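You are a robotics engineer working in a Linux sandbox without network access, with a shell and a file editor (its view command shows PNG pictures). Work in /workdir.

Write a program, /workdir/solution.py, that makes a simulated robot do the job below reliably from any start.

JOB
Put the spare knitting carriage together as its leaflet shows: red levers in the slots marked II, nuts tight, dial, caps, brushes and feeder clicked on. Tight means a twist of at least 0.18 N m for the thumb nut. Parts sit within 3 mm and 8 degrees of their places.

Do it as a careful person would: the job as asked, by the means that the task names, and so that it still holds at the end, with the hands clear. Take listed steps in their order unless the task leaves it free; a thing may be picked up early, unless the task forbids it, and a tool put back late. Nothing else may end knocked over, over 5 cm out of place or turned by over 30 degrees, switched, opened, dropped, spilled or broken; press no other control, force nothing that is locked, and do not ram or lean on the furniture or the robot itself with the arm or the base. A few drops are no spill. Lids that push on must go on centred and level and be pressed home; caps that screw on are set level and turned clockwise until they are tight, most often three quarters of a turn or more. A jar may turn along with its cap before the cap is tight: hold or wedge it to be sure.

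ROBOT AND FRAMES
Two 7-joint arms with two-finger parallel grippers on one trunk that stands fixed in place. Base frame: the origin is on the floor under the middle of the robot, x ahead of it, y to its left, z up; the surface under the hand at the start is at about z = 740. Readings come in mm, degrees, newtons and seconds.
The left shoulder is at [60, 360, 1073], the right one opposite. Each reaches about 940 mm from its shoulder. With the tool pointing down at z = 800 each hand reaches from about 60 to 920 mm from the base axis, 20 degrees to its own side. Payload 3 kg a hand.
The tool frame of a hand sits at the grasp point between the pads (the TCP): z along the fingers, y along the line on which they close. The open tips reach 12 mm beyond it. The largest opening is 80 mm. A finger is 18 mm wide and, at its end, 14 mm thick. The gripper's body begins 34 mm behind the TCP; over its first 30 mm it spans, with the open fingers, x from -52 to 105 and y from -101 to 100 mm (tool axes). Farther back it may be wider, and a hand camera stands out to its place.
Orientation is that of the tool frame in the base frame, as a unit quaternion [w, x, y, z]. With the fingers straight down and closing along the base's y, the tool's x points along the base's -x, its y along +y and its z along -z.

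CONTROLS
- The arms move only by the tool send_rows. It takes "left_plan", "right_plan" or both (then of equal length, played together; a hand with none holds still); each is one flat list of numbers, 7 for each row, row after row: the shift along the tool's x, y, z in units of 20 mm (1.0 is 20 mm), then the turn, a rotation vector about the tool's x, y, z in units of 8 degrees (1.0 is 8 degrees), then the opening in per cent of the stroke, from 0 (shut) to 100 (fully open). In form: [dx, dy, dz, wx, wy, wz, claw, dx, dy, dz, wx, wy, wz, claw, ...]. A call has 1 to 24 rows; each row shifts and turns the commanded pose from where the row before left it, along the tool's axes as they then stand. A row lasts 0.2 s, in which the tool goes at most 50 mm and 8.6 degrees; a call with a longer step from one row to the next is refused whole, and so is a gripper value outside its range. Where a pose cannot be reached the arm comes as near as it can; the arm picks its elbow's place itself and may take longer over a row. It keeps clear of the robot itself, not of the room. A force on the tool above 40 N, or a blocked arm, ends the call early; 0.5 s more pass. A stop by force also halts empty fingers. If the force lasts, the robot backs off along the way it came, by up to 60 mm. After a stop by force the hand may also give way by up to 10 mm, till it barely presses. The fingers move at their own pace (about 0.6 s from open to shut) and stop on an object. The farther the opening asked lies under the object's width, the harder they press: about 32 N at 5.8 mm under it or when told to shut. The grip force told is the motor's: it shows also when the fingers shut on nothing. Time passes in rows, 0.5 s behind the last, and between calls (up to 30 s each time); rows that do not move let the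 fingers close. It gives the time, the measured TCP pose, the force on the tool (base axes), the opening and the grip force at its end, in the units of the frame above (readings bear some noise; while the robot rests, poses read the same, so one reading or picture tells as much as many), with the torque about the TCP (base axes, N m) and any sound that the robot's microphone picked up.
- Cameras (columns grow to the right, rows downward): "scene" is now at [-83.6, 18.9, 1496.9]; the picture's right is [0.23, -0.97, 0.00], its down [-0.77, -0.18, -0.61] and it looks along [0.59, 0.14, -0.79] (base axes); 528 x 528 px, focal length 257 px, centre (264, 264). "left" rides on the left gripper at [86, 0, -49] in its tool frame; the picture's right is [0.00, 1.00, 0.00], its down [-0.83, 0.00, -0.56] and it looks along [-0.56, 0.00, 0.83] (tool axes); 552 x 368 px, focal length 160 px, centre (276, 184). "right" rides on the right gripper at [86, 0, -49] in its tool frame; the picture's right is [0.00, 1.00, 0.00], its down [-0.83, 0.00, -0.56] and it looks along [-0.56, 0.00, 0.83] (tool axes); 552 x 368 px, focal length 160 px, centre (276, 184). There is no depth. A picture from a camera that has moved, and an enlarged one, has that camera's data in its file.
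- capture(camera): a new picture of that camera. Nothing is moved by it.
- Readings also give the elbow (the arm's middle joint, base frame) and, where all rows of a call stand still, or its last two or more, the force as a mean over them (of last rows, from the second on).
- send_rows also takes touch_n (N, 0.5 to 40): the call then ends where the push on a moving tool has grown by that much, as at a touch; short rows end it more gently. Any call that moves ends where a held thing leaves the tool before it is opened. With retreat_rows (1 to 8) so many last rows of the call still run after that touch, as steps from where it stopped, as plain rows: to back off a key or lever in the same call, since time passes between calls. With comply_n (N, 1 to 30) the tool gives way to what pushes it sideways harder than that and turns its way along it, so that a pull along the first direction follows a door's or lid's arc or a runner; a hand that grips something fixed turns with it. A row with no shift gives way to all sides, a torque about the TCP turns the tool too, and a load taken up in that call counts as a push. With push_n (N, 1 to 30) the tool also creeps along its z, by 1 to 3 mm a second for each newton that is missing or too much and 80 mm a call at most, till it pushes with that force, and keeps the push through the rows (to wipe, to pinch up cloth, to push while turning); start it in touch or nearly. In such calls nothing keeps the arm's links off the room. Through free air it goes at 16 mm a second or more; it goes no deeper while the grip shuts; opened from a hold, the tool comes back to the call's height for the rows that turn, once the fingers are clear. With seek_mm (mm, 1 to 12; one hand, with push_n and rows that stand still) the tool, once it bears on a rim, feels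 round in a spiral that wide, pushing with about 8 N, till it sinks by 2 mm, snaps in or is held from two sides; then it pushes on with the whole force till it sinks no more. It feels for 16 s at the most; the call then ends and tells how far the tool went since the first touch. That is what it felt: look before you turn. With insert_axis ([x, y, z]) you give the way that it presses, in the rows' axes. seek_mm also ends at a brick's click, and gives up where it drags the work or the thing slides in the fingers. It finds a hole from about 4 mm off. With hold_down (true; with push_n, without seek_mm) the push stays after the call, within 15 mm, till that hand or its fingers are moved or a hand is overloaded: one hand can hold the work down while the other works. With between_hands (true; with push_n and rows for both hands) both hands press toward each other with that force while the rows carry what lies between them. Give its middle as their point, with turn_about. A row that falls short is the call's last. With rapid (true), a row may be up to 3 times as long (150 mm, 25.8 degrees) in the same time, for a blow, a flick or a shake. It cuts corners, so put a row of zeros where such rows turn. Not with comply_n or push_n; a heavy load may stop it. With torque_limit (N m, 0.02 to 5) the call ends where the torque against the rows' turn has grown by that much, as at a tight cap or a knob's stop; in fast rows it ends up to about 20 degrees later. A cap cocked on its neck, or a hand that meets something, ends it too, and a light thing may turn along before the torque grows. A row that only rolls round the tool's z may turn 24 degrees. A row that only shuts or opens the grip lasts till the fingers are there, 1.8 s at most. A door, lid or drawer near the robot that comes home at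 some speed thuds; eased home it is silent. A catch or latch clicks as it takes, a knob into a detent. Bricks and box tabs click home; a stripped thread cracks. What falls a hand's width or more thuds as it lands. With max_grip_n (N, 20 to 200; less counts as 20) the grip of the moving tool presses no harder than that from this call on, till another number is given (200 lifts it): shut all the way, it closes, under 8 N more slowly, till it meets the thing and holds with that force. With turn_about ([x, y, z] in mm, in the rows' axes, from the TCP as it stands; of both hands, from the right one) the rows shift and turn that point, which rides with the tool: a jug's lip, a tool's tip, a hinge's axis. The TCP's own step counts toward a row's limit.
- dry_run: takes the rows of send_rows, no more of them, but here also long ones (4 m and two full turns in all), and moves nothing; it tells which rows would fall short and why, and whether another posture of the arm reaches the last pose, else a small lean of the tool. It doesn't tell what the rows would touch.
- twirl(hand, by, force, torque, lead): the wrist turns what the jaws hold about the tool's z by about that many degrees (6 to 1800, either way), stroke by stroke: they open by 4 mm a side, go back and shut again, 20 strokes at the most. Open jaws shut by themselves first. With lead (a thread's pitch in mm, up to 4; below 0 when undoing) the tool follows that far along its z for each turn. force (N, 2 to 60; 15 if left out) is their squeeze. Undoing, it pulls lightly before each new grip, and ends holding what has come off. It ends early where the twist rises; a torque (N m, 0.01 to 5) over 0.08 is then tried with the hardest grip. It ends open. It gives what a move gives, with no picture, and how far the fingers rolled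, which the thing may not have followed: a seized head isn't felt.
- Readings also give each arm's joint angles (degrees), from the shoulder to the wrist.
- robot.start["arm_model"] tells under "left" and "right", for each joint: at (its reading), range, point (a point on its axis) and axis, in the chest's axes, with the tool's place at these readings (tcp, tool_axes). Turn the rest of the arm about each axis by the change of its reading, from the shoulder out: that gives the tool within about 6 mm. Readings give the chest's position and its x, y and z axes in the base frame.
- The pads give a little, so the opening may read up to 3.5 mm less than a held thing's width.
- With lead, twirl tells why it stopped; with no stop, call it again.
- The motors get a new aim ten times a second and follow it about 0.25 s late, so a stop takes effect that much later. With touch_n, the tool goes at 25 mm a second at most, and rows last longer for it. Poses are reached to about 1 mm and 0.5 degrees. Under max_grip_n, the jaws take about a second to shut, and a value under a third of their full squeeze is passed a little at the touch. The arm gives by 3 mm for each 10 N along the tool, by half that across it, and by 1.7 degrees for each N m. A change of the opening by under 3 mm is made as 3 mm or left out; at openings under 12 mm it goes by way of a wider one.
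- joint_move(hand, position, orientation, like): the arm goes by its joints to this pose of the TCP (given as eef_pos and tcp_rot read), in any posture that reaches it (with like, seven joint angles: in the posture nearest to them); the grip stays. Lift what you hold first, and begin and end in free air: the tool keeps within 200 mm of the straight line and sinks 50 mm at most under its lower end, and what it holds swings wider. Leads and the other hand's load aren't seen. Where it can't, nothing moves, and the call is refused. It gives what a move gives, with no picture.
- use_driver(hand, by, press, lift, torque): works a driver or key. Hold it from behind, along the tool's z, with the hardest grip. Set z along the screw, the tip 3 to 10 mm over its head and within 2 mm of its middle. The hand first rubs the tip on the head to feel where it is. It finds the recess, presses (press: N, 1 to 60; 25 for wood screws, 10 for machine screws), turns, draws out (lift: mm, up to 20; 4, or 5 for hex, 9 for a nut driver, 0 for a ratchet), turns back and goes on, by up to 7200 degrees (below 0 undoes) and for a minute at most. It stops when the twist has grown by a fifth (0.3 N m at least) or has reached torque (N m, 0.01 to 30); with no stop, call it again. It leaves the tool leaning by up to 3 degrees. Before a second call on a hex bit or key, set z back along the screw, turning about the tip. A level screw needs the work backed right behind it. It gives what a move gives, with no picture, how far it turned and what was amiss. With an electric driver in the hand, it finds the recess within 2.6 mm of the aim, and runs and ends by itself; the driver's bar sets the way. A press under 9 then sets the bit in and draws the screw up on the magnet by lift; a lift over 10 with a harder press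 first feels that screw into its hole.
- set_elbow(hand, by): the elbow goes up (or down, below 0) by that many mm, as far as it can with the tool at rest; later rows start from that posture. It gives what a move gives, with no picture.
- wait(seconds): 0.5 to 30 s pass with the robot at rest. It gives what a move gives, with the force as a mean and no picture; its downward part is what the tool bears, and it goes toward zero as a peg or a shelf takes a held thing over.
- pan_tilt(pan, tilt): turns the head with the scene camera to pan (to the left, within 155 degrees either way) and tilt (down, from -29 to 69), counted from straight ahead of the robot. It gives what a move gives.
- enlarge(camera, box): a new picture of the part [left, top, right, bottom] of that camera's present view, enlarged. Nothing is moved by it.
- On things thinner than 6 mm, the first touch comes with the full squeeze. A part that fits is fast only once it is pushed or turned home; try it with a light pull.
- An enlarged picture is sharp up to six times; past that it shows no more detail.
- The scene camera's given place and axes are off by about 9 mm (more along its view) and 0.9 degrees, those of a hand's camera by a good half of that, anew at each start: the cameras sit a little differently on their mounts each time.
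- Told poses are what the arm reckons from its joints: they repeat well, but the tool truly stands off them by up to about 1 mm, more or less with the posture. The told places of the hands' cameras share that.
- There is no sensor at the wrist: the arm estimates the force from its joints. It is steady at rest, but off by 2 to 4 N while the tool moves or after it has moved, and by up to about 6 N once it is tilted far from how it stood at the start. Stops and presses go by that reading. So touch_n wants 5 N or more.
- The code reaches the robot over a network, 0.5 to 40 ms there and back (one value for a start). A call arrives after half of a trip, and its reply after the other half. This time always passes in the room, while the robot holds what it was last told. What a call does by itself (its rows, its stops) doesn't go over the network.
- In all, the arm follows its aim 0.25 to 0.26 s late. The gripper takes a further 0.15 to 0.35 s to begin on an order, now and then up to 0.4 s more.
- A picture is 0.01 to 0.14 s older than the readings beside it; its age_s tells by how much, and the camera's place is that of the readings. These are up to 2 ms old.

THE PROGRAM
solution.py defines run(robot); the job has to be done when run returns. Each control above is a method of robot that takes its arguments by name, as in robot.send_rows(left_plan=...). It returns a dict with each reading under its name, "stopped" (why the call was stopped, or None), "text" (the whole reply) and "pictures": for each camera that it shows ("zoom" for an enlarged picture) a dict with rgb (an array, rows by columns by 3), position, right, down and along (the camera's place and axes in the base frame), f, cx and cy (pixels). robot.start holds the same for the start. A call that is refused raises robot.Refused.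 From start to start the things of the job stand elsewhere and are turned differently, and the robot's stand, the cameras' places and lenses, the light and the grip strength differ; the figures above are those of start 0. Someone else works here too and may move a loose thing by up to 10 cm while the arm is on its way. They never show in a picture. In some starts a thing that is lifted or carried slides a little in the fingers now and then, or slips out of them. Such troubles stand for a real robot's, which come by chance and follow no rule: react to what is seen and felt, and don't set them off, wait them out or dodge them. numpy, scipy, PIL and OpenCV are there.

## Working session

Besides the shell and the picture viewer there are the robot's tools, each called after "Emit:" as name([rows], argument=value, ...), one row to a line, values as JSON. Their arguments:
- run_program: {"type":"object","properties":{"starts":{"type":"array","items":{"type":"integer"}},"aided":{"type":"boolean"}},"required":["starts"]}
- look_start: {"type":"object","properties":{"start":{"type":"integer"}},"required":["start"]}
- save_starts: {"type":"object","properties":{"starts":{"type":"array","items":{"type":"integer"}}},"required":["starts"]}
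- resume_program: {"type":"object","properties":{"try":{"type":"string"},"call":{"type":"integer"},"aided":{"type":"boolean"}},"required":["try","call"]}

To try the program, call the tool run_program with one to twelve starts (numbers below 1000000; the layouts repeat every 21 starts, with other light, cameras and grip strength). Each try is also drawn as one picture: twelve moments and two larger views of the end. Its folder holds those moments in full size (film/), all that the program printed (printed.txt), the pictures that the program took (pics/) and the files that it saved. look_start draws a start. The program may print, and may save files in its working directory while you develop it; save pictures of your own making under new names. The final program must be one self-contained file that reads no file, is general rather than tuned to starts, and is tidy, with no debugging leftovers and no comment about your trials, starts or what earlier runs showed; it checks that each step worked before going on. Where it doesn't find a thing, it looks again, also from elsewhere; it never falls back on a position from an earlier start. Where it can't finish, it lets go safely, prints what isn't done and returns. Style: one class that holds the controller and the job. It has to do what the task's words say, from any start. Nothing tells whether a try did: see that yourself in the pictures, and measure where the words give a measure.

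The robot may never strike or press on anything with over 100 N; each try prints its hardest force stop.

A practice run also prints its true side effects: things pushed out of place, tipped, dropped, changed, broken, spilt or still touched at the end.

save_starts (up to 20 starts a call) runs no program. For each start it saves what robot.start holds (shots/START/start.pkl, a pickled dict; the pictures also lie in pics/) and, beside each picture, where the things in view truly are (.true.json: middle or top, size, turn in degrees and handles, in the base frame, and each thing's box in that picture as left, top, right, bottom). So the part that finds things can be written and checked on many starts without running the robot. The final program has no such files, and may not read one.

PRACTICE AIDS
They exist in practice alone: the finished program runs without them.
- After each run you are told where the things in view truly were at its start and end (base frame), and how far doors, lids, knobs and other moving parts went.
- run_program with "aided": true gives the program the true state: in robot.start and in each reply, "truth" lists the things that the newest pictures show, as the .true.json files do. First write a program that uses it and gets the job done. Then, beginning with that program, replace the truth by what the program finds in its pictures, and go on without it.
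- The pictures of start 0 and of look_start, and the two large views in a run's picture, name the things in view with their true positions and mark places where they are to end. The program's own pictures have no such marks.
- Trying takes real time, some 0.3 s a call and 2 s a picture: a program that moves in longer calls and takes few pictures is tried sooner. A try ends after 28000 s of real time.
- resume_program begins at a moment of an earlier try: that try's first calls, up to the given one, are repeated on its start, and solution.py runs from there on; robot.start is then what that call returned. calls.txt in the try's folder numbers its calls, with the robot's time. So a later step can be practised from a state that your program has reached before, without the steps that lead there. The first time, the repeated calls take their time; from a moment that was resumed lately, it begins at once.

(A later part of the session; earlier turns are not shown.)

```bash
cd /workdir && wc -l src/* && cat src/a_geom.py src/b_vision.py
```

```text
  198 src/a_geom.py
  225 src/b_vision.py
  227 src/c_things.py
  282 src/d_job.py
  260 src/e_job.py
   96 src/z_dev.py
 1288 total
import collections
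import functools
import itertools

import cv2
import numpy as np
from scipy.spatial.transform import Rotation


# ---------------------------------------------------------------- poses (4 x 4 matrices, mm and degrees)

def pose(position=(0, 0, 0), turn=(0, 0, 0)):
    """A pose from a position and a rotation vector."""
    T = np.eye(4)
    T[:3, :3] = Rotation.from_rotvec(turn, degrees=True).as_matrix()
    T[:3, 3] = position
    return T


def flat(x, y, z=0.0, yaw=0.0):
    return pose((x, y, z), (0, 0, yaw))


def inv(T):
    out = np.eye(4)
    out[:3, :3] = T[:3, :3].T
    out[:3, 3] = -T[:3, :3].T @ T[:3, 3]
    return out


def apply(T, points):
    return np.asarray(points, float) @ T[:3, :3].T + T[:3, 3]


def turn_of(T):
    return Rotation.from_matrix(T[:3, :3]).as_rotvec(degrees=True)


def yaw_of(T):
    return float(np.degrees(np.arctan2(-T[0, 1], T[1, 1])))


def tilt_of(T):
    return float(np.degrees(np.arccos(np.clip(T[2, 2], -1, 1))))


def wrap(angle):
    return (angle + 180.0) % 360.0 - 180.0


def unit(v):
    v = np.asarray(v, float)
    return v / np.maximum(np.linalg.norm(v, axis=-1, keepdims=True), 1e-9)


def lifted(T, dz):
    return pose((0, 0, dz)) @ T


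def nudged(T, change):
    """T shifted by the first three numbers and turned about its origin by the last three, in its parent's axes."""
    out = pose(turn=change[3:6]) @ T
    out[:3, 3] = T[:3, 3] + change[:3]
    return out


def between(A, B, share):
    step = inv(A) @ B
    return A @ pose(share * step[:3, 3], share * turn_of(step))


def distance(A, B):
    return float(np.linalg.norm(A[:3, 3] - B[:3, 3]))


# ---------------------------------------------------------------- shapes

def rect(x0, x1, y0, y1):
    return np.array([[x0, y0], [x1, y0], [x1, y1], [x0, y1]], float)


def circle(radius, x=0.0, y=0.0, sides=36):
    a = np.arange(sides) * 2 * np.pi / sides
    return np.stack([x + radius * np.cos(a), y + radius * np.sin(a)], 1)


def grown(outline, by):
    """A counter-clockwise outline with all its sides moved outward."""
    along = unit(np.roll(outline, -1, 0) - outline)
    out = np.stack([along[:, 1], -along[:, 0]], 1)
    before = np.roll(out, 1, 0)
    return outline + by * (out + before) / (1 + (out * before).sum(1, keepdims=True))


def ring(outline, z):
    return np.column_stack([outline, np.full(len(outline), float(z))])


def loft(rings, creases=True, solid=True, polarity=0):
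    """A surface through a stack of rings: its edges, and its faces if it is a convex solid.

    Edges show where they form the contour; sharp ones also as creases. A polarity of 1 says that the
    surface is darker than what lies beside it.
    """
    rings = np.asarray(rings, float)
    nxt = np.roll(rings, -1, 1)
    side = unit(np.cross(nxt[1:] - rings[:-1], rings[1:] - nxt[:-1]))
    axis = unit(np.cross(rings[0, 1] - rings[0, 0], rings[0, 2] - rings[0, 1]))
    cap = np.broadcast_to(axis, side[:1].shape)
    top = cap if solid else -cap
    a = np.concatenate([rings, rings[:-1]]).reshape(-1, 3)
    b = np.concatenate([nxt, rings[1:]]).reshape(-1, 3)
    n1 = np.concatenate([-cap, side, np.roll(side, 1, 1)]).reshape(-1, 3)
    n2 = np.concatenate([side, top, side]).reshape(-1, 3)
    solids = []
    if solid:
        normals = np.concatenate([side.reshape(-1, 3), [-axis, axis]])
        points = np.concatenate([rings[:-1].reshape(-1, 3), [rings[0, 0], rings[-1, 0]]])
        solids = [dict(normals=normals, offsets=(normals * points).sum(1), corners=rings.reshape(-1, 3))]
    return dict(a=a, b=b, n1=n1, n2=n2, sharp=creases & ((n1 * n2).sum(1) < 0.85),
                polarity=np.full(len(a), polarity), solids=solids)


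def prism(outline, z0, z1, **style):
    return loft([ring(outline, z0), ring(outline, z1)], **style)


def block(outline, z0, z1, bevel, **style):
    """A prism with rounded-off edges."""
    edge = unit(np.roll(outline, -1, 0) - outline)
    cut = np.stack([outline - bevel * np.roll(edge, 1, 0), outline + bevel * edge], 1).reshape(-1, 2)
    inner = grown(cut, -0.8 * bevel)
    return loft([ring(inner, z0), ring(cut, z0 + bevel), ring(cut, z1 - bevel), ring(inner, z1)],
                **{'creases': False, **style})


def lathe(profile, x=0.0, y=0.0, sides=36, **style):
    return loft([ring(circle(r, x, y, sides), z) for r, z in profile], **style)


def rim(inner, width, z0, z1, lead=0.01, depth=0.01, **style):
    """The wall round a pocket, with a lead-in at its inner edge."""
    outer = grown(inner, width)
    return loft([ring(outer, z0), ring(outer, z1), ring(grown(inner, lead), z1), ring(inner, z1 - depth),
                 ring(inner, z0)], solid=False, **style)


def mark(outline, z):
    """A line on a level face, such as the mouth of a hole."""
    a = ring(outline, z)
    up = np.tile([0.0, 0.0, 1.0], (len(a), 1))
    return dict(a=a, b=np.roll(a, -1, 0), n1=up, n2=up, sharp=np.ones(len(a), bool),
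                polarity=np.zeros(len(a), int), solids=[])


def join(*shapes):
    out = {key: np.concatenate([s[key] for s in shapes]) for key in shapes[0] if key != 'solids'}
    out['solids'] = [solid for s in shapes for solid in s['solids']]
    return out


def moved(shape, T):
    R = T[:3, :3]
    solids = [dict(normals=s['normals'] @ R.T, offsets=s['offsets'] + s['normals'] @ R.T @ T[:3, 3],
                   corners=apply(T, s['corners'])) for s in shape['solids']]
    return dict(shape, a=apply(T, shape['a']), b=apply(T, shape['b']), n1=shape['n1'] @ R.T,
                n2=shape['n2'] @ R.T, solids=solids)


def hidden(points, eye, solids, margin):
    """Which points have one of the solids, grown by the margin, between them and the eye."""
    out = np.zeros(len(points), bool)
    for solid in solids:
        start = points @ solid['normals'].T - solid['offsets'] - margin
        end = solid['normals'] @ eye - solid['offsets'] - margin
        with np.errstate(divide='ignore', invalid='ignore'):
            cross = start / (start - end)
        enter = np.where(start > 0, np.where(end < 0, cross, 2.0), 0.0).max(1)
        leave = np.where((start <= 0) & (end > 0), cross, 1.0).min(1)
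        out |= enter < leave
    return out


def visible_edges(shape, eye, count):
    """Up to count points on the edges that the eye sees, as edge numbers and fractions, and which are contour."""
    a, b = shape['a'], shape['b']
    front1 = ((eye - a) * shape['n1']).sum(1) > 0
    front2 = ((eye - a) * shape['n2']).sum(1) > 0
    contour = front1 != front2
    edges = np.flatnonzero(contour | (shape['sharp'] & front1))
    seen_length = np.linalg.norm(np.cross(b[edges] - a[edges], unit(eye - a[edges])), axis=1)
    ends = np.cumsum(seen_length)
    at = (np.arange(count) + 0.5) * ends[-1] / count
    k = np.searchsorted(ends, at)
    edges, fraction = edges[k], 1 - (ends[k] - at) / seen_length[k]
    points = a[edges] + fraction[:, None] * (b[edges] - a[edges])
    keep = ~hidden(points + 0.3 * unit(eye - points), eye, shape['solids'], -0.03)
    return edges[keep], fraction[keep], contour[edges[keep]]


# ---------------------------------------------------------------- pictures

# Brightness and two colour differences, in which shadows change little.
TONE = np.array([[0.333, 0.333, 0.333], [1.2, -1.2, 0.0], [0.6, 0.6, -1.2]], np.float32)
DIRECTIONS = 12
# Colours against the wood's: red over green, green over blue, and a quarter of the brightness (all logarithmic).
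COLOURS = [('wood', (-0.02, -0.03, 0.03)), ('wood', (0.04, 0.03, -0.2)), ('pale', (-0.22, -0.28, 0.1)),
           ('pale', (-0.22, -0.28, -0.04)), ('pale or black', (-0.2, -0.28, -0.18)), ('black', (-0.1, -0.18, -0.33)),
           ('red', (0.68, -0.13, -0.15)), ('orange', (0.36, 0.42, -0.08)), ('yellow', (-0.03, 0.68, -0.03)),
           ('teal', (-0.88, -0.39, -0.1)), ('blue', (-0.54, -0.78, -0.08)), ('green', (-0.7, 0.2, -0.12))]


def make_view(picture, hand, wood=None):
    """A hand camera's picture with its lens and told pose; screens are solids (camera frame) that block its view."""
    told = pose(picture['position'])
    told[:3, :3] = Rotation.from_matrix(np.column_stack([picture[k] for k in ('right', 'down', 'along')])).as_matrix()
    return dict(rgb=cv2.GaussianBlur(np.asarray(picture['rgb'], np.float32), (0, 0), 0.8), f=picture['f'],
                centre=np.array([picture['cx'], picture['cy']], float), told=told, turn=np.eye(4), hand=hand,
                wood=wood, screens=[])


def project(view, points):
    """Pixels of points that are given in the camera's frame."""
    return points[..., :2] / np.maximum(points[..., 2:], 1.0) * view['f'] + view['centre']


def pixels_at(image, uv):
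    uv = (uv - 0.5).astype(np.float32)
    return cv2.remap(image, uv[..., 0], uv[..., 1], cv2.INTER_LINEAR, borderMode=cv2.BORDER_REPLICATE)


def in_picture(view, uv, border=3):
    height, width = view['rgb'].shape[:2]
    return (uv > border).all(-1) & (uv < [width - border, height - border]).all(-1)


def edge_samples(view, shape, T, count):
    """About count points on the edges that a shape at T (camera frame) shows, with their image normals."""
    eye = inv(T)[:3, 3]
    edges, fraction, contour = visible_edges(shape, eye, count)
    along = shape['b'][edges] - shape['a'][edges]
    points = shape['a'][edges] + fraction[:, None] * along
    seen = apply(T, points)
    uv = project(view, seen)
    tangent = unit(project(view, apply(T, points + 0.05 * unit(along))) - uv)
    normal = np.stack([tangent[:, 1], -tangent[:, 0]], 1)
    outward = project(view, apply(T, points + 0.05 * (shape['n1'][edges] + shape['n2'][edges]))) - uv
    normal *= np.where((outward * normal).sum(1) < 0, -1, 1)[:, None]
    shown = (seen[:, 2] > 15) & in_picture(view, uv) & ~hidden(seen, np.zeros(3), view['screens'], 0.6)
    return dict(points=points, uv=uv, normal=normal, contour=contour, shown=shown,
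                polarity=shape['polarity'][edges] * contour, scale=view['f'] / np.maximum(seen[:, 2], 15))


def match_edges(view, shape, T, reach, count):
    """The shape's edge points, each with the picture's edge that lies within reach (mm) along its normal."""
    samples = edge_samples(view, shape, T, count)
    match = {key: value[samples['shown']] for key, value in samples.items()}
    if len(match['uv']) == 0:
        return dict(match, found=match['uv'], strength=match['scale'])
    uv, normal = match['uv'], match['normal']
    reach = max(2.0, reach * np.median(match['scale']))
    step = 0.5 if reach <= 6 else 1.0
    offsets = step * np.arange(-np.ceil(reach / step) - 2, np.ceil(reach / step) + 3)
    line = uv[:, None] + offsets[None, :, None] * normal[:, None]
    tangent = np.stack([-normal[:, 1], normal[:, 0]], 1)[:, None]
    profile = sum(pixels_at(view['rgb'], line + k * tangent) for k in (-2, -1, 0, 1, 2)) / 5
    profile = (profile / (profile.mean(1, keepdims=True) + 40)) @ TONE.T
    slope = (profile[:, 2:] - profile[:, :-2]) / (2 * step)
    strength = np.linalg.norm(slope, axis=2)
    strength[match['polarity'][:, None] * slope[..., 0] < 0] = 0
    middle, offsets = strength[:, 1:-1], offsets[2:-2]
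    peak = (middle >= strength[:, :-2]) & (middle > strength[:, 2:])
    k = (peak * np.sqrt(middle) * np.exp(-0.75 * (offsets / reach) ** 2)).argmax(1)
    rows = np.arange(len(uv))
    before, best, after = strength[rows, k], strength[rows, k + 1], strength[rows, k + 2]
    shift = np.clip(0.5 * (before - after) / np.minimum(before - 2 * best + after, -1e-9), -1, 1)
    return dict(match, found=uv + (offsets[k] + step * shift)[:, None] * normal, strength=best * peak[rows, k])


def fit_edges(views, shape, poses_of, sigma, reaches, count=250, first=None):
    """Moves a shape's edges onto those of the pictures.

    poses_of(x) gives the shape's pose in each camera's frame, and x is expected within sigma of zero. The first
    edges may be sought from other poses. Returns x and, for each picture, the share of the edge points that it
    confirms.
    """
    sigma = np.append(sigma, 0.08)      # the last unknown is how much all contours seem grown
    x = np.zeros(len(sigma))

    def misses(x):
        return np.concatenate([((m['found'] - project(v, apply(T, m['points']))) * m['normal']).sum(1) / m['scale']
                               - x[-1] * m['contour'] for v, T, m in zip(views, poses_of(x[:-1]), matches)])

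    for reach in reaches:
        matches = [match_edges(v, shape, T, reach, count) for v, T in zip(views, first or poses_of(x[:-1]))]
        strength = np.concatenate([m['strength'] for m in matches])
        noise = np.hypot(0.12, 0.4 / np.concatenate([m['scale'] for m in matches]))
        trust = np.clip(strength / 0.04, 0, 1) * (strength > 0.008) * 40 / count / noise ** 2
        miss = misses(x)
        slope = np.stack([(miss - misses(x + 0.01 * e)) / 0.01 for e in np.eye(len(x))], 1)
        step = np.zeros(len(x))
        for widen in (100 if first else 3, 2, 1.5, 1, 1, 1, 1):
            weight = trust / (1 + ((miss - slope @ step) / (widen * np.maximum(noise, reach / 5))) ** 2)
            step = np.linalg.solve(slope.T @ (weight[:, None] * slope) + np.diag(sigma ** -2),
                                   slope.T @ (weight * miss) - x / sigma ** 2)
        x, first = x + step, None
    confirmed = (abs(miss - slope @ step) < 2.2 * noise) & (strength > 0.012)
    ends = np.cumsum([len(m['scale']) for m in matches])[:-1]
    return x[:-1], [part.sum() / max(len(part), 0.15 * count) for part in np.split(confirmed, ends)]


def edge_maps(view, spread):
    """For each direction, how clearly the picture has such an edge within spread pixels."""
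    key = ('edges', spread)
    if key not in view:
        tone = np.log(view['rgb'] + 40) @ TONE.T
        gx, gy = (cv2.Sobel(tone, cv2.CV_32F, *order, scale=0.125) for order in ((1, 0), (0, 1)))
        straight, oblique = (gx * gx - gy * gy).sum(2), 2 * (gx * gy).sum(2)
        strength = np.clip(np.hypot(straight, oblique) ** 0.5 / 0.03 - 0.25, 0, 1)
        angle = 0.5 * np.arctan2(oblique, straight)
        disc = cv2.getStructuringElement(cv2.MORPH_ELLIPSE, (2 * spread + 1, 2 * spread + 1))
        maps = [strength * np.cos(angle - k * np.pi / DIRECTIONS) ** 20 for k in range(DIRECTIONS)]
        view[key] = np.stack([cv2.blur(cv2.dilate(m.astype(np.float32), disc), (spread + 1 | 1,) * 2) for m in maps])
    return view[key]


def colour_mask(view, colour):
    """Which pixels have this colour, judged against the table's wood as that camera sees it."""
    if 'colours' not in view:
        log = np.log(view['rgb'] + 8) - view['wood']
        tint = np.stack([log[..., 0] - log[..., 1], log[..., 1] - log[..., 2], 0.25 * log.mean(2)], -1)
        view['colours'] = np.argmin([((tint - np.float32(c)) ** 2).sum(2) for _, c in COLOURS], 0)
    return np.isin(view['colours'], [k for k, (name, _) in enumerate(COLOURS) if colour in name]).astype(np.float32)


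def wood_of(pictures):
    """The table's colour (logarithmic) in pictures that show mostly table."""
    log = np.log(np.concatenate([np.reshape(p, (-1, 3))[::7] for p in pictures]) + 8.0)
    return np.median(log[(log[:, 0] - log[:, 2] > 0.42) & (log[:, 0] - log[:, 1] < 0.6)], 0).astype(np.float32)


def score_shifts(view, camera, shape, T, shifts, step, mask):
    """How well the picture shows a shape at T, moved by each of the shifts (step mm apart).

    Edges count, and so does a contour with the mask's colour inside and not outside.
    """
    local = inv(camera) @ T
    samples = edge_samples(view, shape, local, 80)
    scale = view['f'] / np.linalg.norm(local[:3, 3])
    maps = edge_maps(view, int(np.clip(round(0.5 * step * scale - 0.7), 0, 12)))
    normal, contour = samples['normal'], samples['contour']
    direction = np.round(np.arctan2(normal[:, 1], normal[:, 0]) * DIRECTIONS / np.pi).astype(int) % DIRECTIONS
    seen, moves = apply(local, samples['points']), shifts @ camera[:3, :3]
    across = normal * (0.5 * step * scale + 1.5)

    def look_up(image, uv, *layer):
        inside = in_picture(view, uv)
        u, v = np.moveaxis((uv * inside[..., None]).astype(int), -1, 0)
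        return np.where(inside, image[(*layer, v, u)], 0.25).mean(1)

    def tinted(moves, chosen):
        uv = project(view, seen[chosen] + moves[:, None])
        return look_up(mask, uv - across[chosen]) - look_up(mask, uv + across[chosen])

    if mask is None:
        return look_up(maps, project(view, seen + moves[:, None]), direction)
    contour, scores = np.flatnonzero(contour), np.zeros(len(shifts))
    likely = tinted(moves, contour[::max(1, len(contour) // 10)]) > (0.15 if len(shifts) > 30 else -2)
    scores[likely] = (0.6 * look_up(maps, project(view, seen + moves[likely, None]), direction)
                      + 0.4 * tinted(moves[likely], contour))
    return scores


def grid_within(radius, step):
    """Level shifts on a grid, up to a radius."""
    line = step * np.arange(-(radius // step), radius // step + 1)
    shifts = np.stack(np.meshgrid(line, line, [0.0]), -1).reshape(-1, 3)
    return shifts[np.linalg.norm(shifts, axis=1) <= radius]


def search_shape(view, camera, shape, colour, places, step, attitudes, most=1):
    """The likeliest poses of a shape, as (score, pose), among the places (step mm apart) and attitudes."""
    mask = colour_mask(view, colour) if colour else None
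    size = np.ptp(shape['a'], axis=0).max()
    seen = apply(inv(camera), places + (0, 0, apply(attitudes[0], shape['a'])[:, 2].mean()))
    uv = project(view, seen)
    keep = in_picture(view, uv) & (seen[:, 2] > 15)
    if colour and keep.any():
        window = int(size * view['f'] / np.median(seen[keep, 2])) | 1
        keep[keep] = cv2.blur(mask, (window, window))[tuple(uv[keep].astype(int).T[::-1])] > 0.05
    places = places[keep]
    scores, chosen = np.zeros(len(places)), np.zeros(len(places), int)
    cells = np.floor(places[:, :2] / (0.3 * (camera[2, 3] - places[:, 2:]))) @ (1, 1000)
    for cell in np.unique(cells):
        group = np.flatnonzero(cells == cell)
        middle = places[group].mean(0)
        table = np.array([score_shifts(view, camera, shape, pose(middle) @ attitude, places[group] - middle, step, mask)
                          for attitude in attitudes])
        scores[group], chosen[group] = table.max(0), table.argmax(0)
    best = []
    while len(best) < most and len(scores) and scores.max() > 0.2:
        k = scores.argmax()
        best.append((scores[k], pose(places[k]) @ attitudes[chosen[k]]))
        scores[np.linalg.norm(places - places[k], axis=1) < 0.4 * size] = 0
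    return best


def seen_from_above(views, area, height):
    """Pictures taken from one place, joined into that of a camera looking straight down with a pixel to the mm."""
    told = views[0]['told']
    above = np.array([[0, 1, 0], [1, 0, 0], [0, 0, -1.0]])
    turn = np.eye(4)
    turn[:3, :3] = told[:3, :3].T @ above
    (x0, x1), (y0, y1) = area
    f, centre = told[2, 3] - height, (told[1, 3] - y0, told[0, 3] - x0)
    u, v = np.meshgrid(np.arange(y1 - y0) + 0.5 - centre[0], np.arange(x1 - x0) + 0.5 - centre[1])
    rays = apply(turn, np.stack([u, v, np.full(u.shape, f)], -1))
    rgb = np.zeros(u.shape + (3,), np.float32) + np.exp(views[0]['wood']) - 8
    for view in sorted(views, key=lambda view: view['f']):
        uv = project(view, rays)
        inside = in_picture(view, uv, 1)
        rgb[inside] = pixels_at(view['rgb'], uv)[inside]
    return dict(views[0], rgb=rgb, f=f, centre=np.array(centre), turn=turn, screens=[])
```

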